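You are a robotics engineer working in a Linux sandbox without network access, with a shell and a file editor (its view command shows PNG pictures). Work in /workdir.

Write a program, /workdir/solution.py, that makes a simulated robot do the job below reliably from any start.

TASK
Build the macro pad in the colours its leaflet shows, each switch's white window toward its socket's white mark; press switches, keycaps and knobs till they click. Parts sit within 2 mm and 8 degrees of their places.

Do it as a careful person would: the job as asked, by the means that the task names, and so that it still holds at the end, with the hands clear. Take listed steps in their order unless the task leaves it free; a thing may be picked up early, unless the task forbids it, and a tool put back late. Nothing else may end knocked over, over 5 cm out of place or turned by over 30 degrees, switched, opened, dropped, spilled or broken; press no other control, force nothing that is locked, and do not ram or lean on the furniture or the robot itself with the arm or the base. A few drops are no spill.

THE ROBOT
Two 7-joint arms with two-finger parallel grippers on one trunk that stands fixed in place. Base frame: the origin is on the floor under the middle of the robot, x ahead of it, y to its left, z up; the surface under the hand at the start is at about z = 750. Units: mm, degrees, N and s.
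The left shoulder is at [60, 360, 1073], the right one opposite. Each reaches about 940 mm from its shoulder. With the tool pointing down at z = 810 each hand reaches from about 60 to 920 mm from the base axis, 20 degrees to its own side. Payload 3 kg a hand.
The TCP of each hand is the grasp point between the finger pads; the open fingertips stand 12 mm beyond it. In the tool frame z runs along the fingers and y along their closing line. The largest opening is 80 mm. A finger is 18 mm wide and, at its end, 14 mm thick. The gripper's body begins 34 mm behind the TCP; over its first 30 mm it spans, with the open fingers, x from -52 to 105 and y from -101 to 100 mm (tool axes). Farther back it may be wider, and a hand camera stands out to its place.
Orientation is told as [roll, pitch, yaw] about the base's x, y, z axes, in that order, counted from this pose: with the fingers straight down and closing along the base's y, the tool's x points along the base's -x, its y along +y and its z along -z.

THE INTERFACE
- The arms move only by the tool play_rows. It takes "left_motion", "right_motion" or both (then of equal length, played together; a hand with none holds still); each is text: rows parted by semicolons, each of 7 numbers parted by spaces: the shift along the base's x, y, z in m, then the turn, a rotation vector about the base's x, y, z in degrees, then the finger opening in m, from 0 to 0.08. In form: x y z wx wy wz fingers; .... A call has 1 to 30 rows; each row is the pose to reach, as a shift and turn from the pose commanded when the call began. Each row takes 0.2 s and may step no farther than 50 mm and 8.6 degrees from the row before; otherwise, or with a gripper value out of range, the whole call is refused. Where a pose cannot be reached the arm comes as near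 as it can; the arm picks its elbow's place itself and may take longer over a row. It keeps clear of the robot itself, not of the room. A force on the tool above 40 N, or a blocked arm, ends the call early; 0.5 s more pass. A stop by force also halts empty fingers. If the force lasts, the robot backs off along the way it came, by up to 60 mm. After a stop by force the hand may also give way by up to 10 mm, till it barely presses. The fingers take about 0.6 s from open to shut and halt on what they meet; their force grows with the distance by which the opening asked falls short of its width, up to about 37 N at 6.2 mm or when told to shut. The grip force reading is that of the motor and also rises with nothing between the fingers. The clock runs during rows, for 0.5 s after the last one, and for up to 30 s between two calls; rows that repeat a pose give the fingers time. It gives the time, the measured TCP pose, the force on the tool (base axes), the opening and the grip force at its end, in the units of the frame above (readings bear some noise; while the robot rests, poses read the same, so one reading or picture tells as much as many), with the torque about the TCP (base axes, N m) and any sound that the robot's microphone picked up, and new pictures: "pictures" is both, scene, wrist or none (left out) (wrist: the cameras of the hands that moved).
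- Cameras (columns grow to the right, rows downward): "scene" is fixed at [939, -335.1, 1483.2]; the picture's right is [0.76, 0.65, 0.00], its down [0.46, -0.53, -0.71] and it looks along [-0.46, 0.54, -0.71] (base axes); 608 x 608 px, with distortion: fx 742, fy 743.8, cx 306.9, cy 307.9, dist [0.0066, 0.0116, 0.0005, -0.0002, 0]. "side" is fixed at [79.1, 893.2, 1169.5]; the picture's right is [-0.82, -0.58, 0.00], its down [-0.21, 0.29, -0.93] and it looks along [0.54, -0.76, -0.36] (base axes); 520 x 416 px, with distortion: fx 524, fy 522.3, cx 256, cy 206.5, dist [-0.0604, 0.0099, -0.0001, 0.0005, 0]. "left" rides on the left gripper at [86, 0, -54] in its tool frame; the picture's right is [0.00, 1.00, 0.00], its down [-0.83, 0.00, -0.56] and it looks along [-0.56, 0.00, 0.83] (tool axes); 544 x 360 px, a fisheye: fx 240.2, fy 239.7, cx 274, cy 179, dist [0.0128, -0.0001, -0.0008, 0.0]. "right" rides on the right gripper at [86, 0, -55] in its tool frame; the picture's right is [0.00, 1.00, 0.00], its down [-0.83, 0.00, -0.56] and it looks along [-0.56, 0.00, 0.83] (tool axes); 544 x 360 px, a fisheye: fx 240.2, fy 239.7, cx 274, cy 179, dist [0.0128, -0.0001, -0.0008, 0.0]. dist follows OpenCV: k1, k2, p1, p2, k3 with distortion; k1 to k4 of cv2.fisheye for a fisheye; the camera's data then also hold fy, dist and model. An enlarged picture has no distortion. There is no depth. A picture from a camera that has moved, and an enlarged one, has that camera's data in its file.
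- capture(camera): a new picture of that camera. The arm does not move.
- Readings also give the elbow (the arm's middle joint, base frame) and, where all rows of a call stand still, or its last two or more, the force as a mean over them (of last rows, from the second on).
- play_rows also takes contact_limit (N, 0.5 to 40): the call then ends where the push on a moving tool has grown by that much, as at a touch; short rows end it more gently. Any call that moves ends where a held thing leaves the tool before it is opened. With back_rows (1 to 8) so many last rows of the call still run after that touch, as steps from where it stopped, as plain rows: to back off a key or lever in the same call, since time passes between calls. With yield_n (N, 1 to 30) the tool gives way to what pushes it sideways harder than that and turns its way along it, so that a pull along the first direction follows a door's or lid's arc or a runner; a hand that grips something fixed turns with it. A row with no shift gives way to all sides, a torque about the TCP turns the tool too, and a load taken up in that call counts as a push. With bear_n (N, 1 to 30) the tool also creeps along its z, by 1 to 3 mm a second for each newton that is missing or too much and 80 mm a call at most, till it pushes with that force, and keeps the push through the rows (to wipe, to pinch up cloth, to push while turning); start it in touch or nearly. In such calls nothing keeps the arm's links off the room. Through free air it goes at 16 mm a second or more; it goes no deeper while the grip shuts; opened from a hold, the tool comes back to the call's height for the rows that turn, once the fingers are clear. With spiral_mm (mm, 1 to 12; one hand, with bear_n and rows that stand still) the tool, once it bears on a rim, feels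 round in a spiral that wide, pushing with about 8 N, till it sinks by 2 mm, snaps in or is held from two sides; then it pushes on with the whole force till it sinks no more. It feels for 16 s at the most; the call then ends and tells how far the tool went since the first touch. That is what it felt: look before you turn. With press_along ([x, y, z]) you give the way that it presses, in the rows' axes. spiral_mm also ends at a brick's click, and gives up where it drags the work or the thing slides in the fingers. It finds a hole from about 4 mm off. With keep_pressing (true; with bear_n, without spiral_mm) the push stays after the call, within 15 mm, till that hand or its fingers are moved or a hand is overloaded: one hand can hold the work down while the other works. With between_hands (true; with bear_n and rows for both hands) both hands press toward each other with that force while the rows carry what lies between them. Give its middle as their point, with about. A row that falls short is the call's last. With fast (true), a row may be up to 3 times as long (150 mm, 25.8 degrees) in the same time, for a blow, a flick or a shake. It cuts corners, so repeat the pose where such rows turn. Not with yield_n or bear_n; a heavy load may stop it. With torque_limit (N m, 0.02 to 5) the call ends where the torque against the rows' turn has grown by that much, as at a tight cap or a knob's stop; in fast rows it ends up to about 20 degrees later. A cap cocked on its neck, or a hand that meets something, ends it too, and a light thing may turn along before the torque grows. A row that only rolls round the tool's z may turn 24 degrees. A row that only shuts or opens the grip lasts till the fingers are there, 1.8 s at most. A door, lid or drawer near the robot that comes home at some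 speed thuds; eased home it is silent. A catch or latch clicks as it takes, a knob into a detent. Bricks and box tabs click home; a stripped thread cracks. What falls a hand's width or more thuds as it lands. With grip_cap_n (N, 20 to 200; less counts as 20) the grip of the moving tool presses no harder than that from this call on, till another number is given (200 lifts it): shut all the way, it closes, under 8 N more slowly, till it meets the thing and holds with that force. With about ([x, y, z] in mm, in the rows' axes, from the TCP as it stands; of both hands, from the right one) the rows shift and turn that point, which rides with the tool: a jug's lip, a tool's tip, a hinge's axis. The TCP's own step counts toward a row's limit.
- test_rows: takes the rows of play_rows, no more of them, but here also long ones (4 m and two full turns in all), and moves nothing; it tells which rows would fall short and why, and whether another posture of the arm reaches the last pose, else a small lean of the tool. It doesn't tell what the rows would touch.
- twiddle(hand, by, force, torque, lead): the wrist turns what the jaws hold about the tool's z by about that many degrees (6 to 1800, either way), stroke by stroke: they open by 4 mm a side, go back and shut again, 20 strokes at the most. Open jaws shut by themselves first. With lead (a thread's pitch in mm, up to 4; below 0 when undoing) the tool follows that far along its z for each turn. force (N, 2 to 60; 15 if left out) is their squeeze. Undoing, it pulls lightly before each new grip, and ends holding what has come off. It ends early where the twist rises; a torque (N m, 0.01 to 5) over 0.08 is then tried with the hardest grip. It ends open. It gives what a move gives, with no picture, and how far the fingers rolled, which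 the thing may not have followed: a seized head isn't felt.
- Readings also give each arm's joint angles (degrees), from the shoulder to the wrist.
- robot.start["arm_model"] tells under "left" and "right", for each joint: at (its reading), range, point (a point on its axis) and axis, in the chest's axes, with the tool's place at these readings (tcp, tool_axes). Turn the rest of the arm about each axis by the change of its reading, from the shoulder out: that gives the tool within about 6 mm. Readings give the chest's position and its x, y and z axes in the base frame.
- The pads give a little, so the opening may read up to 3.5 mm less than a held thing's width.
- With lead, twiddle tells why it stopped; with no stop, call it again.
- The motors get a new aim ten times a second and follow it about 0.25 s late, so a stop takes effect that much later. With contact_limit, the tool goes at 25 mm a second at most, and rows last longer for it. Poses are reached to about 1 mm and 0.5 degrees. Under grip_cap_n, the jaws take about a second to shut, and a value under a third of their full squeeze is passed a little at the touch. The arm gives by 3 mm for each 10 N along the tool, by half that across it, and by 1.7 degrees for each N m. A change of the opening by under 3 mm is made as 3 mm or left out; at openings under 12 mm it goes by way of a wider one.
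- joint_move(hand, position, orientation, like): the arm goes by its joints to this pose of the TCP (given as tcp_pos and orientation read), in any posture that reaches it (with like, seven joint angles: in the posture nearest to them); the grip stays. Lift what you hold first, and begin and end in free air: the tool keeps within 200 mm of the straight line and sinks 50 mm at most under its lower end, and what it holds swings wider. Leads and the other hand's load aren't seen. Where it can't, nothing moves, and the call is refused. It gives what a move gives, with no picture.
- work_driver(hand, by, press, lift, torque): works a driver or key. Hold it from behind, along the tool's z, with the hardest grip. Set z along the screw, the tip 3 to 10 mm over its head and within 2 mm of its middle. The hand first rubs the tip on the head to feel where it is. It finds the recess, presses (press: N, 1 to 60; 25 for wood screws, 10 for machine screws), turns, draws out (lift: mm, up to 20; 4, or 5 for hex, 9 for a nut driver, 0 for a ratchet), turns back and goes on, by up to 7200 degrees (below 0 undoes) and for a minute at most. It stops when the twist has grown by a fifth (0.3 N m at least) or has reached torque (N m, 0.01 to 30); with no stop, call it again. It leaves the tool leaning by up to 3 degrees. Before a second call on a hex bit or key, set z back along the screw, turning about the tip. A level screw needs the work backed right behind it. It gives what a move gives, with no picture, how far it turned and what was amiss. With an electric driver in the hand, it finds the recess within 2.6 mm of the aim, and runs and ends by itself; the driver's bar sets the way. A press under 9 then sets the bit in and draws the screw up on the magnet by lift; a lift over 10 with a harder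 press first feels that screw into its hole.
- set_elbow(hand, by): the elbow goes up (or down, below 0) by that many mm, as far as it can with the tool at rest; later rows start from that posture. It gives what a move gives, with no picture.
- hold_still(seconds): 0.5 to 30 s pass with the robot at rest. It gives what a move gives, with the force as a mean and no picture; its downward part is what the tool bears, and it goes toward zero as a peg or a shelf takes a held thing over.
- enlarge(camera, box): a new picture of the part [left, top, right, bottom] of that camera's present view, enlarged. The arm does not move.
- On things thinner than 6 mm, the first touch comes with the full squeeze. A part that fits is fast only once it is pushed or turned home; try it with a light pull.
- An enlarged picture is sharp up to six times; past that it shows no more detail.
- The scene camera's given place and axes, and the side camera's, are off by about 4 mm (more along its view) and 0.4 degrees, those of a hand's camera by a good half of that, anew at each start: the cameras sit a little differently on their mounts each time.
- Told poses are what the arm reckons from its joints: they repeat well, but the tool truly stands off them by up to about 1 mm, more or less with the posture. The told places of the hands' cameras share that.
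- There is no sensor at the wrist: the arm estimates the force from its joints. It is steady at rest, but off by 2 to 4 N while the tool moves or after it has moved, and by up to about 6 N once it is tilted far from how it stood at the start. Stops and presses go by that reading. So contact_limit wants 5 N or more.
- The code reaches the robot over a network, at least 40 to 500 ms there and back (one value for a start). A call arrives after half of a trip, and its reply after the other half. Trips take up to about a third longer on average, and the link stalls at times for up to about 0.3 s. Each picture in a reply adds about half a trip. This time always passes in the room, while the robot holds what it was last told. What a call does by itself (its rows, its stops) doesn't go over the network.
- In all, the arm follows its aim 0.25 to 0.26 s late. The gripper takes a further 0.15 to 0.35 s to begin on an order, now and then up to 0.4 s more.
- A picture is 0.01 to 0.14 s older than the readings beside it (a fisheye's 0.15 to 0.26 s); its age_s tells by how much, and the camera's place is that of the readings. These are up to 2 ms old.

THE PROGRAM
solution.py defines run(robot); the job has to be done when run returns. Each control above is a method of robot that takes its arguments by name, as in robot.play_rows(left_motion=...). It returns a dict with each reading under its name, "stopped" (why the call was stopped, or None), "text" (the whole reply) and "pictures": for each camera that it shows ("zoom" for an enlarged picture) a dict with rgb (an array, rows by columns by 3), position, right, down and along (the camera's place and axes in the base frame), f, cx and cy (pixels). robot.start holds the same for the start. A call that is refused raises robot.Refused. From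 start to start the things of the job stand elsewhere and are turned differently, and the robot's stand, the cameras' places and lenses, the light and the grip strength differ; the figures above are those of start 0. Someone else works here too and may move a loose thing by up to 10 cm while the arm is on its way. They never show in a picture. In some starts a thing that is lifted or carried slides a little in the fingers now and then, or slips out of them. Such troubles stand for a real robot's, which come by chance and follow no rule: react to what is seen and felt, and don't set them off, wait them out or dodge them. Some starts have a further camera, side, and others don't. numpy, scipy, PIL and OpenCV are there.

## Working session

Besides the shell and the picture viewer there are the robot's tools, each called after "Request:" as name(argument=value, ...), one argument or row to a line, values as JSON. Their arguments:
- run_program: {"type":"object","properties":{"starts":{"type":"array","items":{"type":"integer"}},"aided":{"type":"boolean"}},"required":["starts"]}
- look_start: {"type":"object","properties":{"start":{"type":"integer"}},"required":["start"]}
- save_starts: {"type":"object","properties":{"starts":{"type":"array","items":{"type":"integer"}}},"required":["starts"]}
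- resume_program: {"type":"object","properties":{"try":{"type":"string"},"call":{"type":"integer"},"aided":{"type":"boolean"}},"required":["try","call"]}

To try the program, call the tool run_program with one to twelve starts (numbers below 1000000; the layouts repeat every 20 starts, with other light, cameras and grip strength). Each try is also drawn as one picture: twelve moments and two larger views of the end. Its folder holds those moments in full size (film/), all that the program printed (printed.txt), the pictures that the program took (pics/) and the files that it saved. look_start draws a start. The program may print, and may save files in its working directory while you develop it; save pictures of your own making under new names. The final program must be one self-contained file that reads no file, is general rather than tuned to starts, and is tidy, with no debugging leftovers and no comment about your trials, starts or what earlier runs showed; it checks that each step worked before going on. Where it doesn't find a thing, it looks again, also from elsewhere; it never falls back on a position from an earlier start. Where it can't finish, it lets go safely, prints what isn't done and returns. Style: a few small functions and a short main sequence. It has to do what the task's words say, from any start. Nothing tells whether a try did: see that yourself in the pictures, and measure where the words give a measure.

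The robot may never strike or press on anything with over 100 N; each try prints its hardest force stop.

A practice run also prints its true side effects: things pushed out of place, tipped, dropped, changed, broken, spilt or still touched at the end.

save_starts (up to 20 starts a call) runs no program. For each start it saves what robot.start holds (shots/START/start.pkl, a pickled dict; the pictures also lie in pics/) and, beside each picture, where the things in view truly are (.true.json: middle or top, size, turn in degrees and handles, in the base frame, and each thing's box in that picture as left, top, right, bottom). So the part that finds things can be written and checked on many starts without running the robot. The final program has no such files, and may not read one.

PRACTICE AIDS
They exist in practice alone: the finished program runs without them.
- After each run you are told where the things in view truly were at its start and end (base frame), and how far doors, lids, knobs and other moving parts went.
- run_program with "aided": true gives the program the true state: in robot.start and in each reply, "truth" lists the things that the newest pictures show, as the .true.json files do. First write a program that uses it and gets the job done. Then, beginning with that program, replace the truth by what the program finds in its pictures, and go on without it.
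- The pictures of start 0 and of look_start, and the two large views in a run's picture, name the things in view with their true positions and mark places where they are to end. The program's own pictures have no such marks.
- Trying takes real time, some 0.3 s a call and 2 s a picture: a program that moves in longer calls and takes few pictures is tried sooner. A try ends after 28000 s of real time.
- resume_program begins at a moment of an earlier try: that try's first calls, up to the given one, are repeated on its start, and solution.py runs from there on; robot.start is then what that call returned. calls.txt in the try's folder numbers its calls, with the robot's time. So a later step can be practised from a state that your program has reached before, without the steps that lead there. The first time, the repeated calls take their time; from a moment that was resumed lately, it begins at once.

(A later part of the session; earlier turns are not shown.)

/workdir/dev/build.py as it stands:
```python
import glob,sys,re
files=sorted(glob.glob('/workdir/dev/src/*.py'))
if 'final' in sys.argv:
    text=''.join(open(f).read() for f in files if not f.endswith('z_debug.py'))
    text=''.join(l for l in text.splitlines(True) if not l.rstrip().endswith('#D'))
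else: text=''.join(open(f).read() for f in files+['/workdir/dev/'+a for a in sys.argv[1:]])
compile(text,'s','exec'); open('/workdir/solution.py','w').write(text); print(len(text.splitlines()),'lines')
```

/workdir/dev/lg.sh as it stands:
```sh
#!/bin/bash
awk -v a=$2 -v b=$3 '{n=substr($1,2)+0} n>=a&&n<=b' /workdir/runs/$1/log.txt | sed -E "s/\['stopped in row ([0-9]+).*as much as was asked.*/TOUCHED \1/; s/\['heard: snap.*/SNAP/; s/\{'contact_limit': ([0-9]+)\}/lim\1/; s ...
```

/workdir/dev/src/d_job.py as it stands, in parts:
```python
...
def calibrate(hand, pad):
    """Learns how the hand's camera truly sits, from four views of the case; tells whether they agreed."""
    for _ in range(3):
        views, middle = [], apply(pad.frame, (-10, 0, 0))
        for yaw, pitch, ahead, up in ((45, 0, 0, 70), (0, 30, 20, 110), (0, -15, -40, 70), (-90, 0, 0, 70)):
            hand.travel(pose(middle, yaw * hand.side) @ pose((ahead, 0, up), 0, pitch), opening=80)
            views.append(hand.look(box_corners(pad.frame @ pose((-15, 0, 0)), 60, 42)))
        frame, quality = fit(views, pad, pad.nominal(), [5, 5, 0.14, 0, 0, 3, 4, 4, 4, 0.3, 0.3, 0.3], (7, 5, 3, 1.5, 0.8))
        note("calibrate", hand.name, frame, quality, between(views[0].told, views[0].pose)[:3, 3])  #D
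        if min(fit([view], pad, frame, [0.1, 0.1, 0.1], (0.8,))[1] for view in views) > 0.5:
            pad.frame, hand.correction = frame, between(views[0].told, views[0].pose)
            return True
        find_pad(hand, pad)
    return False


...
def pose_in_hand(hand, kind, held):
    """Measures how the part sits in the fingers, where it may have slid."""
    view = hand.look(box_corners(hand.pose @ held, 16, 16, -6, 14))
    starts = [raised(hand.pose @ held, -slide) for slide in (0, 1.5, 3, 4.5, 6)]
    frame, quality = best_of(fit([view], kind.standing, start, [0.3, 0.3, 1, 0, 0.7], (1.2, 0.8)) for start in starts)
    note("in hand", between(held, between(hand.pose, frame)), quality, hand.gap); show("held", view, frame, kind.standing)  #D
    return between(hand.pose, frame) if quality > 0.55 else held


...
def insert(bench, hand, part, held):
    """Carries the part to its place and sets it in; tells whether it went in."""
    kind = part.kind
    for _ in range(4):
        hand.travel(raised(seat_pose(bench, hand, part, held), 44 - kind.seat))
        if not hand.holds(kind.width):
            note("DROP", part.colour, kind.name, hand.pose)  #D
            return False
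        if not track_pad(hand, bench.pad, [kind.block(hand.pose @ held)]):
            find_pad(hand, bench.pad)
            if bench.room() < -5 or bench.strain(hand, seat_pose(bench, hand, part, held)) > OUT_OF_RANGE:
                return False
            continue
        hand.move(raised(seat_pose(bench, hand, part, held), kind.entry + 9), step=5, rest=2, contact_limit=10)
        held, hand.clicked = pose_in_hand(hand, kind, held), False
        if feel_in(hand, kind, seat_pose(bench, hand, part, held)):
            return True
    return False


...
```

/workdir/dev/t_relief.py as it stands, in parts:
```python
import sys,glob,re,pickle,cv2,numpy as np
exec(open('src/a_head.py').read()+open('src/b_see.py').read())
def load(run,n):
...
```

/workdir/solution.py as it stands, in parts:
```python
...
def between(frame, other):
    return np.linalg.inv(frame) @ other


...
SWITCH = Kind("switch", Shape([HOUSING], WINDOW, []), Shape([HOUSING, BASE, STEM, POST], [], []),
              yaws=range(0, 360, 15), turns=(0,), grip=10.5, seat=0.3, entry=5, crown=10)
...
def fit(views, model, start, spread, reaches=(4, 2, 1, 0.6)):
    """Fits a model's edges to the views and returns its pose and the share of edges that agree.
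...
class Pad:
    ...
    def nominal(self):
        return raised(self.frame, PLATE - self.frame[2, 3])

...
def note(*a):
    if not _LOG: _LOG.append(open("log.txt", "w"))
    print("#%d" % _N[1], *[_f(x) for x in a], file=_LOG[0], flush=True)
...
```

```bash
cd /workdir/dev && ./lg.sh 028_start3 178 192 220; sed -n 183,190p ../runs/028_start3/calls.txt | cut -c1-250; grep -h "passed its limit" ../runs/0[12]*/log.txt | sed -E 's/.*(err[^F]*F [^]]*\]) (\{[^}]*\})?.*limit at ([0-9]+) N.*/\3 \1 \2/' | sort -rn | head -20
```

```text
#178 track [579.59 100.95 772.26|r0.0 p0.0 y79.1] 0.91
#179. l [555.2 73.2 796.7|r-0.1 p0.1 y-100.8] err [-0.58  0.62  0.1 ] gap 14.6 F [0.9, 0.1, 0.7] lim10 
#180 in hand [-0.06 -0.19 -0.11|r0.0 p-0.0 y0.0] 0.53 14.6
#181. l [556.4 72.4 796.5|r-0.1 p0.1 y-100.8] err [ 0.03  0.44 -0.1 ] gap 14.6 F [0.8, 0.4, 0.8]  
#182. l [555.6 72.2 796.6|r-0.1 p0.1 y-100.8] err [-0.15  0.06 -0.2 ] gap 14.6 F [1.1, 0.2, 0.2]  
#183. l [555.4 72.3 784.3|r-0.1 p0.1 y-100.8] err [-0.35  0.16  4.5 ] gap 14.6 F [1.1, -0.8, 0.0] lim7 TOUCHED 10
#183 TOUCH switch 1.7 [0.35 -0.32 1.7|r-0.1 p0.1 y0.1] 14.6
#184. l [555.5 72.3 784.3|r-0.1 p0.1 y-100.8] err [0.1 0.  0. ] gap 19.7 F [1.1, -1.0, -0.1]  
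#185. l [555.7 71.9 802.2|r-0.1 p0.1 y-100.8] err [ 0.04 -0.06 -0.36] gap 19.7 F [1.1, 0.8, -0.1]  
#186. l [555.8 71.9 802.1|r-0.1 p0.1 y-100.8] err [ 0.14 -0.06 -0.46] gap 0.0 F [1.1, 0.7, 0.0]  
#187. l [557.4 71.9 799.8|r-0.1 p0.1 y-100.7] err [ 1.74 -0.06 18.77] gap 9.8 F [3.0, 0.4, 4.7] lim14 ['stopped in row 5 (left hand): the force on the tool passed its limit at 102 N (the readings are from after the']
#187 PRESS switch 14 False 5.24
#188. l [556.2 72.3 799.0|r-0.2 p0.2 y-100.8] err [-1.2  0.4 -0.8] gap 0.0 F [1.6, 0.4, -0.2] {'bear_n': 22} ['stopped in row 1 (left hand): the force on the tool passed its limit at 40 N (the readings are from after the
#188 PRESS switch 22 False 4.44
#189. l [558.1 70.5 798.1|r0.2 p0.2 y-100.9] err [ 1.9 -1.8 -0.9] gap 0.5 F [-4.2, 1.9, 25.8] {'bear_n': 27} 
#189 PRESS switch 27 False 3.54
#190. l [558.9 68.8 798.3|r0.4 p0.1 y-101.0] err [ 0.8 -1.7  0.2] gap 0.5 F [-3.5, -1.7, 30.7] {'bear_n': 30} 
#190 PRESS switch 30 False 3.74
#191. l [559.5 67.5 798.3|r0.5 p0.0 y-101.0] err [ 1.4 -3.   3.7] gap 0.5 F [-4.4, -2.5, 37.5]  
#191 PRESS switch 36 False 3.74
#192. l [556.7 72.9 814.0|r-0.2 p0.2 y-100.8] err [ -2.8   5.4 -18.3] gap 0.0 F [1.1, 0.2, 0.3]  
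183 334.6 s play_rows
184 336.7 s play_rows
185 337.7 s play_rows
186 338.9 s play_rows
187 340.6 s play_rows
188 341.3 s play_rows
189 343.1 s play_rows
190 344.9 s play_rows
102 err [ 1.74 -0.06 18.77] gap 9.80 F [3.0, 0.4, 4.7] {'contact_limit': 14}
63 err [ 0.1 -0.7 13.9] gap 17.10 F [0.0, 0.9, 0.9] {'contact_limit': 6}
59 err [ 47.3 145.6 160.4] gap 42.90 F [-0.2, 5.0, 3.1] 
55 err [ 1.45 -0.66 14.15] gap 21.80 F [-1.5, -2.1, 7.4] 
54 err [ 1.81 -0.37 13.85] gap 21.80 F [-0.4, 0.0, 6.5] 
53 err [ 0.2  0.5 -1.2] gap 0.00 F [3.7, 0.8, 0.5] {'bear_n': 22}
52 err [-0.6 -0.1 49.4] gap 17.10 F [-0.6, 1.3, 2.3] {'contact_limit': 6}
52 err [ 86.4 116.2 134.5] gap 42.90 F [-0.2, 0.6, -0.4] 
52 err [ 1.55 -0.78 14.96] gap 21.80 F [0.2, -0.6, 5.2] 
52 err [ 1.39 -1.34 13.18] gap 24.00 F [1.0, 0.3, 3.4] 
52 err [ 0.53  0.43 16.33] gap 21.80 F [-0.9, -0.4, 5.6] 
51 err [ 1.62 -1.02 12.12] gap 20.90 F [0.7, 2.7, 4.1] 
51 err [ 1.58 -1.12 12.78] gap 23.80 F [1.3, 2.5, 3.3] 
51 err [ 1.5  -0.46 14.25] gap 21.80 F [-1.8, -1.2, 5.7] 
51 err [ 0.98 -1.62 12.88] gap 23.80 F [1.7, 0.5, 2.1] 
51 err [ 0.85  0.59 15.97] gap 21.80 F [-2.5, -1.2, 6.2] 
51 err [ 0.25 -0.25 16.33] gap 21.80 F [-0.7, 0.4, 3.3] 
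51 err [ 0.15  0.59 15.97] gap 21.80 F [-1.7, 0.2, 3.8] 
50 err [-0.3 -0.2  6.9] gap 15.60 F [2.7, 2.1, 0.4] {'contact_limit': 7}
50 err [ 2.01 -0.97 14.15] gap 21.40 F [0.2, -2.3, 3.8] 
```

```bash
cd /workdir/dev && python - <<'E'
import glob,re,collections,numpy as np
q=collections.defaultdict(list)
for f in sorted(glob.glob('/workdir/runs/02[0-9]_*/log.txt')):
    kind=None
    for l in open(f):
        if '=====' in l: kind=l.split()[3]; col=l.split()[2]
        m=re.match(r'#(\d+) in hand \[.*\] ([\d.]+) ([\d.]+)',l)
        if m: q[kind].append((float(m[2]),f.split('/')[3],m[1],col))
for k,v in q.items():
    a=np.array([x[0] for x in v]); print(k,len(a),np.percentile(a,[0,1,5,25,50]).round(2),sorted(v)[:8])
E
ls ../runs | sed 's/_.*//' | uniq -c | tail -14 | tr '\n' ' '
```

```text
switch 313 [0.53 0.7  0.75 0.8  0.83] [(0.53, '028_start3', '180', 'red'), (0.7, '021_start10', '511', 'blue'), (0.7, '021_start10', '604', 'blue'), (0.7, '021_start10', '762', 'blue'), (0.7, '027_start10', '242', 'red'), (0.71, '021_start10', '527', 'blue'), (0.71, '021_start10', '596', 'blue'), (0.71, '025_start10', '262', 'blue')]
keycap 282 [0.62 0.64 0.7  0.75 0.78] [(0.62, '022_start115', '313', 'pink'), (0.63, '025_start5', '2969', 'green'), (0.64, '022_start106', '349', 'green'), (0.64, '022_start116', '297', 'yellow'), (0.65, '022_start115', '287', 'orange'), (0.66, '025_start11', '2769', 'yellow'), (0.67, '022_start115', '363', 'teal'), (0.68, '021_start7', '1054', 'white')]
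knob 65 [0.82 0.83 0.84 0.86 0.87] [(0.82, '028_start8', '781', 'gold'), (0.83, '027_start1', '1455', 'gold'), (0.84, '022_start118', '438', 'gold'), (0.84, '022_start118', '560', 'silver'), (0.84, '022_start119', '474', 'silver'), (0.84, '027_start10', '903', 'gold'), (0.85, '022_start102', '462', 'gold'), (0.85, '027_start10', '951', 'silver')]
      2 017       1 018       4 019       4 020       4 021      12 022       1 023       1 024       8 025       2 026       4 027       8 028       1 029       1 030 
```

```bash
cd /workdir/dev && cp -r src src_v52_backup && python - <<'E'
p='src/d_job.py'; s=open(p).read()
s=s.replace('''    """Measures how the part sits in the fingers, where it may have slid."""''','''    """Measures how the part sits in the fingers, where it may have slid; None for a switch that shows no window."""''')
s=s.replace('''    return between(hand.pose, frame) if quality > 0.55 else held
''','''    if quality > 0.58:
        return between(hand.pose, frame)
    return None if kind is SWITCH else held
''')
s=s.replace('''        held, hand.clicked = pose_in_hand(hand, kind, held), False
        if feel_in''','''        held, hand.clicked = pose_in_hand(hand, kind, held), False
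        if held is None:
            return False
        if feel_in''')
s=s.replace('''        frame, quality = fit(views, pad, pad.nominal(), [5, 5, 0.14, 0, 0, 3, 4, 4, 4, 0.3, 0.3, 0.3], (7, 5, 3, 1.5, 0.8))
''','''        spread = [5, 5, 0.14, 0, 0, 3] + [4, 4, 4, 0.3, 0.3, 0.3]
        frame, quality = fit(views, pad, pad.nominal(), spread, (7, 5, 3, 1.5, 0.8))
''')
open(p,'w').write(s)
E
python build.py final; awk 'length>120{print FILENAME":"NR": "length": "$0}' ../solution.py; python - <<'E'
import ast,re,collections
s=open('/workdir/solution.py').read(); t=ast.parse(s)
names=collections.Counter(re.findall(r'[A-Za-z_]\w*',s))
for n in ast.walk(t):
    if isinstance(n,(ast.FunctionDef,ast.ClassDef)) and names[n.name]<2: print('unused def',n.name)
    if isinstance(n,ast.FunctionDef):
        st={x.id for x in ast.walk(n) if isinstance(x,ast.Name) and isinstance(x.ctx,ast.Store)}|{a.arg for a in n.args.args}
        ld={x.id for x in ast.walk(n) if isinstance(x,ast.Name) and isinstance(x.ctx,ast.Load)}
        if st-ld-{'_','self'}: print(n.name,'unused',st-ld-{'_','self'})
for n in t.body:
    if isinstance(n,ast.Assign):
        for x in ast.walk(n.targets[0]):
            if isinstance(x,ast.Name) and names[x.id]<2: print('unused const',x.id)
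print(max((n.end_lineno-n.lineno+1,n.name) for n in ast.walk(t) if isinstance(n,ast.FunctionDef)))
E
grep -n "note(\|show(\|#D\|keep" ../solution.py
```

```text
1113 lines
../solution.py:531: 121:     """The pose of a part that stands or lies on a line of sight, and how well it fits; up is a hint of its top's way."""
calibrate unused {'quality'}
unused def run
(30, 'fit')
231:    normal = along[:, ::-1] * [-1, 1] / np.linalg.norm(along, axis=1, keepdims=True)
603:        """Goes to the target by a way that clears the trays and keeps within the wrist's range."""
661:        off_axis = np.linalg.norm(local[:, :2], axis=1, keepdims=True)
897:    """How much the obstacles keep the fingers from reaching 8 mm below the part's top."""
```

```bash
cd /workdir/dev && python - <<'E'
p='src/d_job.py'; s=open(p).read()
s=s.replace('''        frame, quality = fit(views, pad, pad.nominal(), spread, (7, 5, 3, 1.5, 0.8))
        note("calibrate", hand.name, frame, quality, between''','''        frame = fit(views, pad, pad.nominal(), spread, (7, 5, 3, 1.5, 0.8))[0]
        note("calibrate", hand.name, frame, fit(views, pad, frame, [0.1, 0.1, 0.1], (0.8,))[1], between''')
open(p,'w').write(s)
p='src/b_see.py'; s=open(p).read()
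s=s.replace('''and how well it fits; up is a hint of its top's way."""''','''and how well it fits; up hints at its top's way."""''')
open(p,'w').write(s)
E
python build.py final && awk 'length>120{print FILENAME":"NR": "length}' ../solution.py; cp ../solution.py solution_v53_final.py; python build.py; cat stats.py | head -40
```

```text
1113 lines
1207 lines
import sys,glob,re,numpy as np
np.set_printoptions(suppress=True,linewidth=250,precision=2)
num=lambda s:[float(x) for x in re.findall(r'-?\d+\.?\d*',s)]
Q={}
for d in sorted(glob.glob('/workdir/runs/%s_start*'%sys.argv[1]),key=lambda d:int(d.split('start')[1])):
    ev=[];F={'switch':[],'keycap':[],'knob':[]};kind=None;last=None
    for l in open(d+'/log.txt'):
        n,w=l.split()[0],l.split()[1]
        if w=='=====':
            kind=l.split()[3]; name=l.split()[2]+kind[:2]
            if l.split(None,1)[1]==last: ev.append(n+' AGAIN '+name)
            last=l.split(None,1)[1]
        elif w=='PRESS':
            if 'True' in l: F[kind].append(int(l.split()[3])); Q.setdefault('pressz '+kind,[]).append(float(l.split()[-1]))
            elif l.split()[3]=='36': ev.append(n+' NOCLICK '+name+l.split()[-1])
        elif w=='in':
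            v=num(l.split('hand')[1]); Q.setdefault('inhand q '+kind,[]).append(v[6])
            if abs(v[2])>1.3 or abs(v[4])>2 or abs(v[0])>.6: ev.append('%s slide %s x%.1f z%.1f p%.1f q%.2f'%(n,name,v[0],v[2],v[4],v[6]))
        elif w=='TOUCH':
            v=num(l.split(kind)[1]); Q.setdefault('touch '+kind,[]).append(v[0])
            if v[0]>=2.3 or v[0]<-1: ev.append('%s touch %s %.1f (%.1f %.1f)'%(n,name,v[0],v[1],v[2]))
        elif w=='SITS': v=num(l.split(kind)[1]); Q.setdefault('sits z '+kind,[]).append(v[2]); Q.setdefault('sits q '+kind,[]).append(v[6])
        elif w in('rough','fine','track','find_pad'):
            v=num(l.split(w)[1]); Q.setdefault(w+' q '+str(kind),[]).append(v[6])
            if w=='fine' and v[6]>.62: Q.setdefault('fine z '+kind,[]).append(v[2])
            if v[6]<(.6 if kind=='knob' else .68): ev.append('%s %s %s %.2f'%(n,w,name if kind else '',v[6]))
        elif w.isupper() or w[0].isupper(): ev.append(l.strip()[:90])
        elif w=='.' and ('stopped' in l and 'as much as was asked' not in l or 'out of reach' in l or 'heard' in l and 'snap' not in l): ev.append(n+' '+l[l.index("['"):].strip()[:90])
    A=sum(F.values(),[]); print(d.split('/')[-1],'clicks',len(A),{f:A.count(f) for f in set(A)},'calls',n); 
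    if ev: print('    ','; '.join(ev)[:int(sys.argv[2]) if len(sys.argv)>2 else 900])
for k in sorted(Q): print(k,len(Q[k]),np.percentile(Q[k],[0,5,50,95,100]))
```

Request:
run_program(
  starts=[220,221,222,223,224,225,226,227,228,229,230,231],
)

```text
start 220: the program ran to its end; ended at 760 s after 540 calls; force stops 0; side effects: none; picture: runs/031_start220/film.png
truly, at the start (base frame, mm): macro pad case middle [561.0, 205.0, 767.0], turned -82.0 degrees; red key switch middle [621.0, 530.0, 788.0], turned -90.0 degrees; white keycap middle [569.0, 14.0, 779.0], turned -90.0 degrees; red key switch middle [569.0, 480.0, 788.0], turned -90.0 degrees; yellow keycap middle [621.0, -35.0, 779.0], turned -90.0 degrees; red key switch middle [621.0, 430.0, 788.0], turned -90.0 degrees; orange keycap middle [569.0, -84.0, 779.0], turned -90.0 degrees; red key switch middle [569.0, 380.0, 788.0], turned -90.0 degrees; pink keycap middle [621.0, 63.0, 779.0], turned -90.0 degrees; blue key switch middle [569.0, 530.0, 788.0], turned -90.0 degrees; green keycap middle [621.0, -84.0, 779.0], turned -90.0 degrees; blue key switch middle [621.0, 480.0, 788.0], turned -90.0 degrees; teal keycap middle [569.0, 63.0, 779.0], turned -90.0 degrees; blue key switch middle [569.0, 430.0, 788.0], turned -90.0 degrees; purple keycap middle [621.0, 14.0, 779.0], turned -90.0 degrees; blue key switch middle [621.0, 380.0, 788.0], turned -90.0 degrees
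truly, at the end (base frame, mm): macro pad case middle [562.0, 205.0, 767.0], turned -82.0 degrees; red key switch middle [579.0, 214.0, 774.0], turned -82.0 degrees; white keycap middle [571.0, 267.0, 784.0], turned -172.0 degrees; red key switch middle [575.0, 240.0, 774.0], turned -82.0 degrees; yellow keycap middle [575.0, 240.0, 784.0], turned -172.0 degrees; red key switch middle [571.0, 267.0, 774.0], turned -82.0 degrees; orange keycap middle [579.0, 214.0, 784.0], turned -172.0 degrees; red key switch middle [582.0, 187.0, 774.0], turned -82.0 degrees; pink keycap middle [582.0, 187.0, 784.0], turned -82.0 degrees; blue key switch middle [539.0, 235.0, 774.0], turned -82.0 degrees; green keycap middle [536.0, 262.0, 784.0], turned -82.0 degrees; blue key switch middle [536.0, 262.0, 774.0], turned -82.0 degrees; teal keycap middle [539.0, 235.0, 784.0], turned -82.0 degrees; blue key switch middle [547.0, 182.0, 774.0], turned -82.0 degrees; purple keycap middle [543.0, 209.0, 784.0], turned -172.0 degrees; blue key switch middle [543.0, 209.0, 774.0], turned -82.0 degrees
The macro pad is built.

start 221: the program ran to its end; ended at 855 s after 541 calls; force stops 1, the hardest at 40 N; side effects: none; picture: runs/031_start221/film.png
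truly, at the start (base frame, mm): macro pad case middle [513.0, 109.0, 767.0], turned 112.0 degrees; red key switch middle [571.0, 430.0, 788.0], turned -90.0 degrees; white keycap middle [519.0, -86.0, 779.0], turned -90.0 degrees; red key switch middle [519.0, 380.0, 788.0], turned -90.0 degrees; yellow keycap middle [571.0, -135.0, 779.0], turned -90.0 degrees; red key switch middle [571.0, 330.0, 788.0], turned -90.0 degrees; orange keycap middle [519.0, -184.0, 779.0], turned -90.0 degrees; red key switch middle [519.0, 280.0, 788.0], turned -90.0 degrees; pink keycap middle [571.0, -37.0, 779.0], turned -90.0 degrees; blue key switch middle [519.0, 430.0, 788.0], turned -90.0 degrees; green keycap middle [571.0, -184.0, 779.0], turned -90.0 degrees; blue key switch middle [571.0, 380.0, 788.0], turned -90.0 degrees; teal keycap middle [519.0, -37.0, 779.0], turned -90.0 degrees; blue key switch middle [519.0, 330.0, 788.0], turned -90.0 degrees; purple keycap middle [571.0, -86.0, 779.0], turned -90.0 degrees; blue key switch middle [571.0, 280.0, 788.0], turned -90.0 degrees
truly, at the end (base frame, mm): macro pad case middle [513.0, 110.0, 767.0], turned 111.0 degrees; red key switch middle [508.0, 72.0, 774.0], turned 111.0 degrees; white keycap middle [518.0, 47.0, 784.0], turned 22.0 degrees; red key switch middle [518.0, 47.0, 774.0], turned 111.0 degrees; yellow keycap middle [508.0, 72.0, 784.0], turned 21.0 degrees; red key switch middle [498.0, 97.0, 774.0], turned 112.0 degrees; orange keycap middle [498.0, 97.0, 784.0], turned 22.0 degrees; red key switch middle [489.0, 123.0, 774.0], turned 111.0 degrees; pink keycap middle [489.0, 123.0, 784.0], turned -69.0 degrees; blue key switch middle [542.0, 85.0, 774.0], turned 111.0 degrees; green keycap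 middle [552.0, 60.0, 784.0], turned -69.0 degrees; blue key switch middle [552.0, 60.0, 774.0], turned 111.0 degrees; teal keycap middle [542.0, 85.0, 784.0], turned -68.0 degrees; blue key switch middle [522.0, 136.0, 774.0], turned 112.0 degrees; purple keycap middle [532.0, 111.0, 784.0], turned 21.0 degrees; blue key switch middle [532.0, 111.0, 774.0], turned 111.0 degrees
The macro pad is built.

start 222: the program ran to its end; ended at 886 s after 586 calls; force stops 0; side effects: none; picture: runs/031_start222/film.png
truly, at the start (base frame, mm): macro pad case middle [612.0, 36.0, 767.0], turned -1.0 degrees; red key switch middle [671.0, 380.0, 788.0], turned -90.0 degrees; white keycap middle [623.0, -132.0, 779.0], turned -90.0 degrees; red key switch middle [619.0, 330.0, 788.0], turned -90.0 degrees; yellow keycap middle [675.0, -181.0, 779.0], turned -90.0 degrees; red key switch middle [671.0, 280.0, 788.0], turned -90.0 degrees; orange keycap middle [623.0, -230.0, 779.0], turned -90.0 degrees; red key switch middle [619.0, 230.0, 788.0], turned -90.0 degrees; pink keycap middle [675.0, -83.0, 779.0], turned -90.0 degrees; blue key switch middle [619.0, 380.0, 788.0], turned -90.0 degrees; green keycap middle [675.0, -230.0, 779.0], turned -90.0 degrees; blue key switch middle [671.0, 330.0, 788.0], turned -90.0 degrees; teal keycap middle [623.0, -83.0, 779.0], turned -90.0 degrees; blue key switch middle [619.0, 280.0, 788.0], turned -90.0 degrees; purple keycap middle [675.0, -132.0, 779.0], turned -90.0 degrees; blue key switch middle [671.0, 230.0, 788.0], turned -90.0 degrees
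truly, at the end (base frame, mm): macro pad case middle [614.0, 35.0, 767.0], turned 0.0 degrees; red key switch middle [609.0, 53.0, 774.0], turned 0.0 degrees; white keycap middle [555.0, 53.0, 784.0], turned -90.0 degrees; red key switch middle [555.0, 53.0, 774.0], turned 0.0 degrees; yellow keycap middle [582.0, 53.0, 784.0], turned 0.0 degrees; red key switch middle [582.0, 53.0, 774.0], turned 0.0 degrees; orange keycap middle [609.0, 53.0, 784.0], turned 180.0 degrees; red key switch middle [636.0, 53.0, 774.0], turned 0.0 degrees; pink keycap middle [636.0, 53.0, 784.0], turned -90.0 degrees; blue key switch middle [581.0, 17.0, 774.0], turned 0.0 degrees; green keycap middle [554.0, 17.0, 784.0], turned 180.0 degrees; blue key switch middle [635.0, 17.0, 774.0], turned 0.0 degrees; teal keycap middle [581.0, 17.0, 784.0], turned 180.0 degrees; blue key switch middle [554.0, 17.0, 774.0], turned 0.0 degrees; purple keycap middle [608.0, 17.0, 784.0], turned -89.0 degrees; blue key switch middle [608.0, 17.0, 774.0], turned 0.0 degrees
The macro pad is built.

start 223: the program ran to its end; ended at 902 s after 544 calls; force stops 0; side effects: none; picture: runs/031_start223/film.png
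truly, at the start (base frame, mm): macro pad case middle [580.0, 100.0, 767.0], turned 79.0 degrees; red key switch middle [621.0, 430.0, 788.0], turned -90.0 degrees; white keycap middle [575.0, -104.0, 779.0], turned -89.0 degrees; red key switch middle [569.0, 380.0, 788.0], turned -90.0 degrees; yellow keycap middle [627.0, -153.0, 779.0], turned -89.0 degrees; red key switch middle [621.0, 330.0, 788.0], turned -90.0 degrees; orange keycap middle [576.0, -202.0, 779.0], turned -89.0 degrees; red key switch middle [569.0, 280.0, 788.0], turned -90.0 degrees; pink keycap middle [626.0, -55.0, 779.0], turned -89.0 degrees; blue key switch middle [569.0, 430.0, 788.0], turned -90.0 degrees; green keycap middle [628.0, -202.0, 779.0], turned -89.0 degrees; blue key switch middle [621.0, 380.0, 788.0], turned -90.0 degrees; teal keycap middle [574.0, -55.0, 779.0], turned -89.0 degrees; blue key switch middle [569.0, 330.0, 788.0], turned -90.0 degrees; purple keycap middle [627.0, -104.0, 779.0], turned -89.0 degrees; blue key switch middle [621.0, 280.0, 788.0], turned -90.0 degrees
truly, at the end (base frame, mm): macro pad case middle [489.0, 133.0, 767.0], turned 81.0 degrees; red key switch middle [462.0, 76.0, 774.0], turned 81.0 degrees; white keycap middle [462.0, 76.0, 784.0], turned -9.0 degrees; red key switch middle [466.0, 103.0, 774.0], turned 81.0 degrees; yellow keycap middle [466.0, 103.0, 784.0], turned -99.0 degrees; red key switch middle [470.0, 130.0, 774.0], turned 81.0 degrees; orange keycap middle [470.0, 130.0, 784.0], turned -99.0 degrees; red key switch middle [474.0, 157.0, 774.0], turned 81.0 degrees; pink keycap middle [474.0, 157.0, 784.0], turned -9.0 degrees; blue key switch middle [502.0, 98.0, 774.0], turned 81.0 degrees; green keycap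 middle [498.0, 71.0, 784.0], turned -99.0 degrees; blue key switch middle [498.0, 71.0, 774.0], turned 81.0 degrees; teal keycap middle [502.0, 98.0, 784.0], turned -99.0 degrees; blue key switch middle [510.0, 151.0, 774.0], turned 81.0 degrees; purple keycap middle [506.0, 124.0, 784.0], turned -9.0 degrees; blue key switch middle [506.0, 124.0, 774.0], turned 81.0 degrees
The macro pad is built.

start 224: the program ran to its end; ended at 920 s after 550 calls; force stops 0; side effects: none; picture: runs/031_start224/film.png
truly, at the start (base frame, mm): macro pad case middle [533.0, 191.0, 767.0], turned -167.0 degrees; red key switch middle [621.0, 530.0, 788.0], turned -90.0 degrees; white keycap middle [569.0, 14.0, 779.0], turned -90.0 degrees; red key switch middle [569.0, 480.0, 788.0], turned -90.0 degrees; yellow keycap middle [621.0, -35.0, 779.0], turned -90.0 degrees; red key switch middle [621.0, 430.0, 788.0], turned -90.0 degrees; orange keycap middle [569.0, -84.0, 779.0], turned -90.0 degrees; red key switch middle [569.0, 380.0, 788.0], turned -90.0 degrees; pink keycap middle [621.0, 63.0, 779.0], turned -90.0 degrees; blue key switch middle [569.0, 530.0, 788.0], turned -90.0 degrees; green keycap middle [621.0, -84.0, 779.0], turned -90.0 degrees; blue key switch middle [621.0, 480.0, 788.0], turned -90.0 degrees; teal keycap middle [569.0, 63.0, 779.0], turned -90.0 degrees; blue key switch middle [569.0, 430.0, 788.0], turned -90.0 degrees; purple keycap middle [621.0, 14.0, 779.0], turned -90.0 degrees; blue key switch middle [621.0, 380.0, 788.0], turned -90.0 degrees
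truly, at the end (base frame, mm): macro pad case middle [534.0, 191.0, 767.0], turned -167.0 degrees; red key switch middle [596.0, 186.0, 774.0], turned -167.0 degrees; white keycap middle [596.0, 186.0, 784.0], turned -78.0 degrees; red key switch middle [570.0, 180.0, 774.0], turned -167.0 degrees; yellow keycap middle [570.0, 180.0, 784.0], turned 13.0 degrees; red key switch middle [543.0, 174.0, 774.0], turned -167.0 degrees; orange keycap middle [543.0, 174.0, 784.0], turned 13.0 degrees; red key switch middle [517.0, 169.0, 774.0], turned -167.0 degrees; pink keycap middle [517.0, 169.0, 784.0], turned -77.0 degrees; blue key switch middle [562.0, 216.0, 774.0], turned -167.0 degrees; green keycap middle [588.0, 221.0, 784.0], turned 13.0 degrees; blue key switch middle [588.0, 221.0, 774.0], turned -167.0 degrees; teal keycap middle [562.0, 216.0, 784.0], turned -77.0 degrees; blue key switch middle [509.0, 204.0, 774.0], turned -167.0 degrees; purple keycap middle [535.0, 210.0, 784.0], turned 13.0 degrees; blue key switch middle [535.0, 210.0, 774.0], turned -167.0 degrees
The macro pad is built.

start 225: the program ran to its end; ended at 770 s after 518 calls; force stops 0; side effects: none; picture: runs/031_start225/film.png
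truly, at the start (base frame, mm): macro pad case middle [613.0, 219.0, 767.0], turned -104.0 degrees; red key switch middle [671.0, 530.0, 788.0], turned -90.0 degrees; white keycap middle [619.0, 14.0, 779.0], turned -90.0 degrees; red key switch middle [619.0, 480.0, 788.0], turned -90.0 degrees; yellow keycap middle [671.0, -35.0, 779.0], turned -90.0 degrees; red key switch middle [671.0, 430.0, 788.0], turned -90.0 degrees; orange keycap middle [619.0, -84.0, 779.0], turned -90.0 degrees; red key switch middle [619.0, 380.0, 788.0], turned -90.0 degrees; pink keycap middle [671.0, 63.0, 779.0], turned -90.0 degrees; blue key switch middle [619.0, 530.0, 788.0], turned -90.0 degrees; green keycap middle [671.0, -84.0, 779.0], turned -90.0 degrees; blue key switch middle [671.0, 480.0, 788.0], turned -90.0 degrees; teal keycap middle [619.0, 63.0, 779.0], turned -90.0 degrees; blue key switch middle [619.0, 430.0, 788.0], turned -90.0 degrees; purple keycap middle [671.0, 14.0, 779.0], turned -90.0 degrees; blue key switch middle [671.0, 380.0, 788.0], turned -90.0 degrees
truly, at the end (base frame, mm): macro pad case middle [613.0, 220.0, 767.0], turned -104.0 degrees; red key switch middle [625.0, 195.0, 774.0], turned -104.0 degrees; white keycap middle [645.0, 274.0, 784.0], turned 167.0 degrees; red key switch middle [645.0, 274.0, 774.0], turned -104.0 degrees; yellow keycap middle [638.0, 248.0, 784.0], turned -104.0 degrees; red key switch middle [638.0, 248.0, 774.0], turned -104.0 degrees; orange keycap middle [632.0, 221.0, 784.0], turned 166.0 degrees; red key switch middle [632.0, 221.0, 774.0], turned -104.0 degrees; pink keycap middle [625.0, 195.0, 784.0], turned -104.0 degrees; blue key switch middle [610.0, 283.0, 774.0], turned -104.0 degrees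; green keycap middle [610.0, 283.0, 784.0], turned -104.0 degrees; blue key switch middle [604.0, 256.0, 774.0], turned -104.0 degrees; teal keycap middle [604.0, 256.0, 784.0], turned -103.0 degrees; blue key switch middle [597.0, 230.0, 774.0], turned -104.0 degrees; purple keycap middle [597.0, 230.0, 784.0], turned 167.0 degrees; blue key switch middle [590.0, 204.0, 774.0], turned -104.0 degrees
The macro pad is built.

start 226: the program ran to its end; ended at 1177 s after 673 calls; force stops 0; side effects: none; picture: runs/031_start226/film.png
truly, at the start (base frame, mm): macro pad case middle [531.0, 139.0, 767.0], turned 163.0 degrees; red key switch middle [621.0, 430.0, 788.0], turned -90.0 degrees; white keycap middle [569.0, -86.0, 779.0], turned -90.0 degrees; red key switch middle [569.0, 380.0, 788.0], turned -90.0 degrees; yellow keycap middle [621.0, -135.0, 779.0], turned -90.0 degrees; red key switch middle [621.0, 330.0, 788.0], turned -90.0 degrees; orange keycap middle [569.0, -184.0, 779.0], turned -90.0 degrees; red key switch middle [569.0, 280.0, 788.0], turned -90.0 degrees; pink keycap middle [621.0, -37.0, 779.0], turned -90.0 degrees; blue key switch middle [569.0, 430.0, 788.0], turned -90.0 degrees; green keycap middle [621.0, -184.0, 779.0], turned -90.0 degrees; blue key switch middle [621.0, 380.0, 788.0], turned -90.0 degrees; teal keycap middle [569.0, -37.0, 779.0], turned -90.0 degrees; blue key switch middle [569.0, 330.0, 788.0], turned -90.0 degrees; purple keycap middle [621.0, -86.0, 779.0], turned -90.0 degrees; blue key switch middle [621.0, 280.0, 788.0], turned -90.0 degrees
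truly, at the end (base frame, mm): macro pad case middle [531.0, 139.0, 767.0], turned 163.0 degrees; red key switch middle [583.0, 105.0, 774.0], turned 163.0 degrees; white keycap middle [583.0, 105.0, 784.0], turned -107.0 degrees; red key switch middle [557.0, 112.0, 774.0], turned 163.0 degrees; yellow keycap middle [557.0, 112.0, 784.0], turned 73.0 degrees; red key switch middle [531.0, 120.0, 774.0], turned 163.0 degrees; orange keycap middle [531.0, 120.0, 784.0], turned 73.0 degrees; red key switch middle [505.0, 128.0, 774.0], turned 163.0 degrees; pink keycap middle [505.0, 128.0, 784.0], turned 73.0 degrees; blue key switch middle [568.0, 147.0, 774.0], turned 163.0 degrees; green keycap middle [593.0, 139.0, 784.0], turned -17.0 degrees; blue key switch middle [593.0, 139.0, 774.0], turned 163.0 degrees; teal keycap middle [568.0, 147.0, 784.0], turned -106.0 degrees; blue key switch middle [516.0, 162.0, 774.0], turned 164.0 degrees; purple keycap middle [542.0, 155.0, 784.0], turned 74.0 degrees; blue key switch middle [542.0, 155.0, 774.0], turned 163.0 degrees
The macro pad is built.

start 227: the program ran to its end; ended at 846 s after 535 calls; force stops 0; side effects: none; picture: runs/031_start227/film.png
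truly, at the start (base frame, mm): macro pad case middle [507.0, 134.0, 767.0], turned -37.0 degrees; red key switch middle [571.0, 430.0, 788.0], turned -90.0 degrees; white keycap middle [519.0, -86.0, 779.0], turned -90.0 degrees; red key switch middle [519.0, 380.0, 788.0], turned -90.0 degrees; yellow keycap middle [571.0, -135.0, 779.0], turned -90.0 degrees; red key switch middle [571.0, 330.0, 788.0], turned -90.0 degrees; orange keycap middle [519.0, -184.0, 779.0], turned -90.0 degrees; red key switch middle [519.0, 280.0, 788.0], turned -90.0 degrees; pink keycap middle [571.0, -37.0, 779.0], turned -90.0 degrees; blue key switch middle [519.0, 430.0, 788.0], turned -90.0 degrees; green keycap middle [571.0, -184.0, 779.0], turned -90.0 degrees; blue key switch middle [571.0, 380.0, 788.0], turned -90.0 degrees; teal keycap middle [519.0, -37.0, 779.0], turned -90.0 degrees; blue key switch middle [519.0, 330.0, 788.0], turned -90.0 degrees; purple keycap middle [571.0, -86.0, 779.0], turned -90.0 degrees; blue key switch middle [571.0, 280.0, 788.0], turned -90.0 degrees
truly, at the end (base frame, mm): macro pad case middle [507.0, 134.0, 767.0], turned -37.0 degrees; red key switch middle [534.0, 136.0, 774.0], turned -37.0 degrees; white keycap middle [470.0, 185.0, 784.0], turned -127.0 degrees; red key switch middle [470.0, 185.0, 774.0], turned -37.0 degrees; yellow keycap middle [491.0, 169.0, 784.0], turned 53.0 degrees; red key switch middle [491.0, 169.0, 774.0], turned -37.0 degrees; orange keycap middle [513.0, 152.0, 784.0], turned -37.0 degrees; red key switch middle [513.0, 152.0, 774.0], turned -37.0 degrees; pink keycap middle [534.0, 136.0, 784.0], turned -127.0 degrees; blue key switch middle [448.0, 156.0, 774.0], turned -37.0 degrees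; green keycap middle [448.0, 156.0, 784.0], turned -37.0 degrees; blue key switch middle [470.0, 140.0, 774.0], turned -37.0 degrees; teal keycap middle [470.0, 140.0, 784.0], turned -37.0 degrees; blue key switch middle [491.0, 124.0, 774.0], turned -37.0 degrees; purple keycap middle [491.0, 124.0, 784.0], turned 53.0 degrees; blue key switch middle [513.0, 107.0, 774.0], turned -37.0 degrees
The macro pad is built.

start 228: the program ran to its end; ended at 900 s after 514 calls; force stops 0; side effects: none; picture: runs/031_start228/film.png
truly, at the start (base frame, mm): macro pad case middle [492.0, 81.0, 767.0], turned -106.0 degrees; red key switch middle [571.0, 380.0, 788.0], turned -90.0 degrees; white keycap middle [519.0, -136.0, 779.0], turned -90.0 degrees; red key switch middle [519.0, 330.0, 788.0], turned -90.0 degrees; yellow keycap middle [571.0, -185.0, 779.0], turned -90.0 degrees; red key switch middle [571.0, 280.0, 788.0], turned -90.0 degrees; orange keycap middle [519.0, -234.0, 779.0], turned -90.0 degrees; red key switch middle [519.0, 230.0, 788.0], turned -90.0 degrees; pink keycap middle [571.0, -87.0, 779.0], turned -90.0 degrees; blue key switch middle [519.0, 380.0, 788.0], turned -90.0 degrees; green keycap middle [571.0, -234.0, 779.0], turned -90.0 degrees; blue key switch middle [571.0, 330.0, 788.0], turned -90.0 degrees; teal keycap middle [519.0, -87.0, 779.0], turned -90.0 degrees; blue key switch middle [519.0, 280.0, 788.0], turned -90.0 degrees; purple keycap middle [571.0, -136.0, 779.0], turned -90.0 degrees; blue key switch middle [571.0, 230.0, 788.0], turned -90.0 degrees
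truly, at the end (base frame, mm): macro pad case middle [493.0, 81.0, 767.0], turned -106.0 degrees; red key switch middle [504.0, 56.0, 774.0], turned -106.0 degrees; white keycap middle [526.0, 134.0, 784.0], turned -15.0 degrees; red key switch middle [512.0, 82.0, 774.0], turned -106.0 degrees; yellow keycap middle [519.0, 108.0, 784.0], turned -15.0 degrees; red key switch middle [526.0, 134.0, 774.0], turned -106.0 degrees; orange keycap middle [512.0, 82.0, 784.0], turned -16.0 degrees; red key switch middle [519.0, 108.0, 774.0], turned -106.0 degrees; pink keycap middle [504.0, 56.0, 784.0], turned -106.0 degrees; blue key switch middle [484.0, 118.0, 774.0], turned -106.0 degrees; green keycap middle [492.0, 144.0, 784.0], turned -106.0 degrees; blue key switch middle [492.0, 144.0, 774.0], turned -104.0 degrees; teal keycap middle [484.0, 118.0, 784.0], turned -106.0 degrees; blue key switch middle [470.0, 66.0, 774.0], turned -106.0 degrees; purple keycap middle [477.0, 92.0, 784.0], turned -16.0 degrees; blue key switch middle [477.0, 92.0, 774.0], turned -105.0 degrees
The macro pad is built.

start 229: the program ran to its end; ended at 901 s after 527 calls; force stops 0; side effects: none; picture: runs/031_start229/film.png
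truly, at the start (base frame, mm): macro pad case middle [537.0, 79.0, 767.0], turned 86.0 degrees; red key switch middle [621.0, 380.0, 788.0], turned -90.0 degrees; white keycap middle [569.0, -136.0, 779.0], turned -90.0 degrees; red key switch middle [569.0, 330.0, 788.0], turned -90.0 degrees; yellow keycap middle [621.0, -185.0, 779.0], turned -90.0 degrees; red key switch middle [621.0, 280.0, 788.0], turned -90.0 degrees; orange keycap middle [569.0, -234.0, 779.0], turned -90.0 degrees; red key switch middle [569.0, 230.0, 788.0], turned -90.0 degrees; pink keycap middle [621.0, -87.0, 779.0], turned -90.0 degrees; blue key switch middle [569.0, 380.0, 788.0], turned -90.0 degrees; green keycap middle [621.0, -234.0, 779.0], turned -90.0 degrees; blue key switch middle [621.0, 330.0, 788.0], turned -90.0 degrees; teal keycap middle [569.0, -87.0, 779.0], turned -90.0 degrees; blue key switch middle [569.0, 280.0, 788.0], turned -90.0 degrees; purple keycap middle [621.0, -136.0, 779.0], turned -90.0 degrees; blue key switch middle [621.0, 230.0, 788.0], turned -90.0 degrees
truly, at the end (base frame, mm): macro pad case middle [538.0, 79.0, 767.0], turned 86.0 degrees; red key switch middle [516.0, 21.0, 774.0], turned 86.0 degrees; white keycap middle [516.0, 21.0, 784.0], turned -4.0 degrees; red key switch middle [518.0, 48.0, 774.0], turned 86.0 degrees; yellow keycap middle [518.0, 48.0, 784.0], turned -4.0 degrees; red key switch middle [520.0, 75.0, 774.0], turned 86.0 degrees; orange keycap middle [520.0, 75.0, 784.0], turned -94.0 degrees; red key switch middle [522.0, 102.0, 774.0], turned 86.0 degrees; pink keycap middle [522.0, 102.0, 784.0], turned -4.0 degrees; blue key switch middle [554.0, 45.0, 774.0], turned 86.0 degrees; green keycap middle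 [552.0, 18.0, 784.0], turned -4.0 degrees; blue key switch middle [552.0, 18.0, 774.0], turned 86.0 degrees; teal keycap middle [554.0, 45.0, 784.0], turned -94.0 degrees; blue key switch middle [558.0, 99.0, 774.0], turned 87.0 degrees; purple keycap middle [556.0, 72.0, 784.0], turned -4.0 degrees; blue key switch middle [556.0, 72.0, 774.0], turned 86.0 degrees
The macro pad is built.

start 230: the program ran to its end; ended at 859 s after 571 calls; force stops 1, the hardest at 51 N; side effects: none; picture: runs/031_start230/film.png
truly, at the start (base frame, mm): macro pad case middle [462.0, 126.0, 767.0], turned -61.0 degrees; red key switch middle [572.0, 436.0, 788.0], turned -90.0 degrees; white keycap middle [519.0, -86.0, 779.0], turned -90.0 degrees; red key switch middle [520.0, 386.0, 788.0], turned -90.0 degrees; yellow keycap middle [571.0, -135.0, 779.0], turned -90.0 degrees; red key switch middle [571.0, 336.0, 788.0], turned -90.0 degrees; orange keycap middle [519.0, -184.0, 779.0], turned -90.0 degrees; red key switch middle [519.0, 286.0, 788.0], turned -90.0 degrees; pink keycap middle [571.0, -37.0, 779.0], turned -90.0 degrees; blue key switch middle [520.0, 436.0, 788.0], turned -90.0 degrees; green keycap middle [571.0, -184.0, 779.0], turned -90.0 degrees; blue key switch middle [572.0, 386.0, 788.0], turned -90.0 degrees; teal keycap middle [519.0, -37.0, 779.0], turned -90.0 degrees; blue key switch middle [519.0, 336.0, 788.0], turned -90.0 degrees; purple keycap middle [571.0, -86.0, 779.0], turned -90.0 degrees; blue key switch middle [571.0, 286.0, 788.0], turned -90.0 degrees
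truly, at the end (base frame, mm): macro pad case middle [461.0, 126.0, 767.0], turned -61.0 degrees; red key switch middle [487.0, 117.0, 774.0], turned -61.0 degrees; white keycap middle [448.0, 188.0, 784.0], turned -151.0 degrees; red key switch middle [448.0, 188.0, 774.0], turned -61.0 degrees; yellow keycap middle [461.0, 164.0, 784.0], turned 29.0 degrees; red key switch middle [461.0, 164.0, 774.0], turned -61.0 degrees; orange keycap middle [474.0, 140.0, 784.0], turned -61.0 degrees; red key switch middle [474.0, 140.0, 774.0], turned -61.0 degrees; pink keycap middle [487.0, 117.0, 784.0], turned 29.0 degrees; blue key switch middle [417.0, 170.0, 774.0], turned -61.0 degrees; green keycap middle [417.0, 170.0, 784.0], turned -61.0 degrees; blue key switch middle [430.0, 147.0, 774.0], turned -61.0 degrees; teal keycap middle [430.0, 147.0, 784.0], turned -61.0 degrees; blue key switch middle [443.0, 123.0, 774.0], turned -61.0 degrees; purple keycap middle [443.0, 123.0, 784.0], turned 29.0 degrees; blue key switch middle [456.0, 99.0, 774.0], turned -61.0 degrees
The macro pad is built.

start 231: the program ran to its end; ended at 994 s after 596 calls; force stops 1, the hardest at 40 N; side effects: none; picture: runs/031_start231/film.png
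truly, at the start (base frame, mm): macro pad case middle [500.0, 233.0, 767.0], turned 77.0 degrees; red key switch middle [571.0, 530.0, 788.0], turned -90.0 degrees; white keycap middle [519.0, 14.0, 779.0], turned -90.0 degrees; red key switch middle [519.0, 480.0, 788.0], turned -90.0 degrees; yellow keycap middle [571.0, -35.0, 779.0], turned -90.0 degrees; red key switch middle [571.0, 430.0, 788.0], turned -90.0 degrees; orange keycap middle [519.0, -84.0, 779.0], turned -90.0 degrees; red key switch middle [519.0, 380.0, 788.0], turned -90.0 degrees; pink keycap middle [571.0, 63.0, 779.0], turned -90.0 degrees; blue key switch middle [519.0, 530.0, 788.0], turned -90.0 degrees; green keycap middle [571.0, -84.0, 779.0], turned -90.0 degrees; blue key switch middle [571.0, 480.0, 788.0], turned -90.0 degrees; teal keycap middle [519.0, 63.0, 779.0], turned -90.0 degrees; blue key switch middle [519.0, 430.0, 788.0], turned -90.0 degrees; purple keycap middle [571.0, 14.0, 779.0], turned -90.0 degrees; blue key switch middle [571.0, 380.0, 788.0], turned -90.0 degrees
truly, at the end (base frame, mm): macro pad case middle [500.0, 233.0, 767.0], turned 77.0 degrees; red key switch middle [487.0, 257.0, 774.0], turned 77.0 degrees; white keycap middle [469.0, 178.0, 784.0], turned 167.0 degrees; red key switch middle [481.0, 231.0, 774.0], turned 77.0 degrees; yellow keycap middle [475.0, 205.0, 784.0], turned 168.0 degrees; red key switch middle [475.0, 205.0, 774.0], turned 77.0 degrees; orange keycap middle [481.0, 231.0, 784.0], turned -103.0 degrees; red key switch middle [469.0, 178.0, 774.0], turned 77.0 degrees; pink keycap middle [487.0, 257.0, 784.0], turned 167.0 degrees; blue key switch middle [504.0, 170.0, 774.0], turned 77.0 degrees; green keycap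 middle [504.0, 170.0, 784.0], turned -103.0 degrees; blue key switch middle [522.0, 249.0, 774.0], turned 77.0 degrees; teal keycap middle [510.0, 197.0, 784.0], turned -103.0 degrees; blue key switch middle [516.0, 223.0, 774.0], turned 77.0 degrees; purple keycap middle [516.0, 223.0, 784.0], turned 167.0 degrees; blue key switch middle [510.0, 197.0, 774.0], turned 77.0 degrees
The macro pad is built.
```

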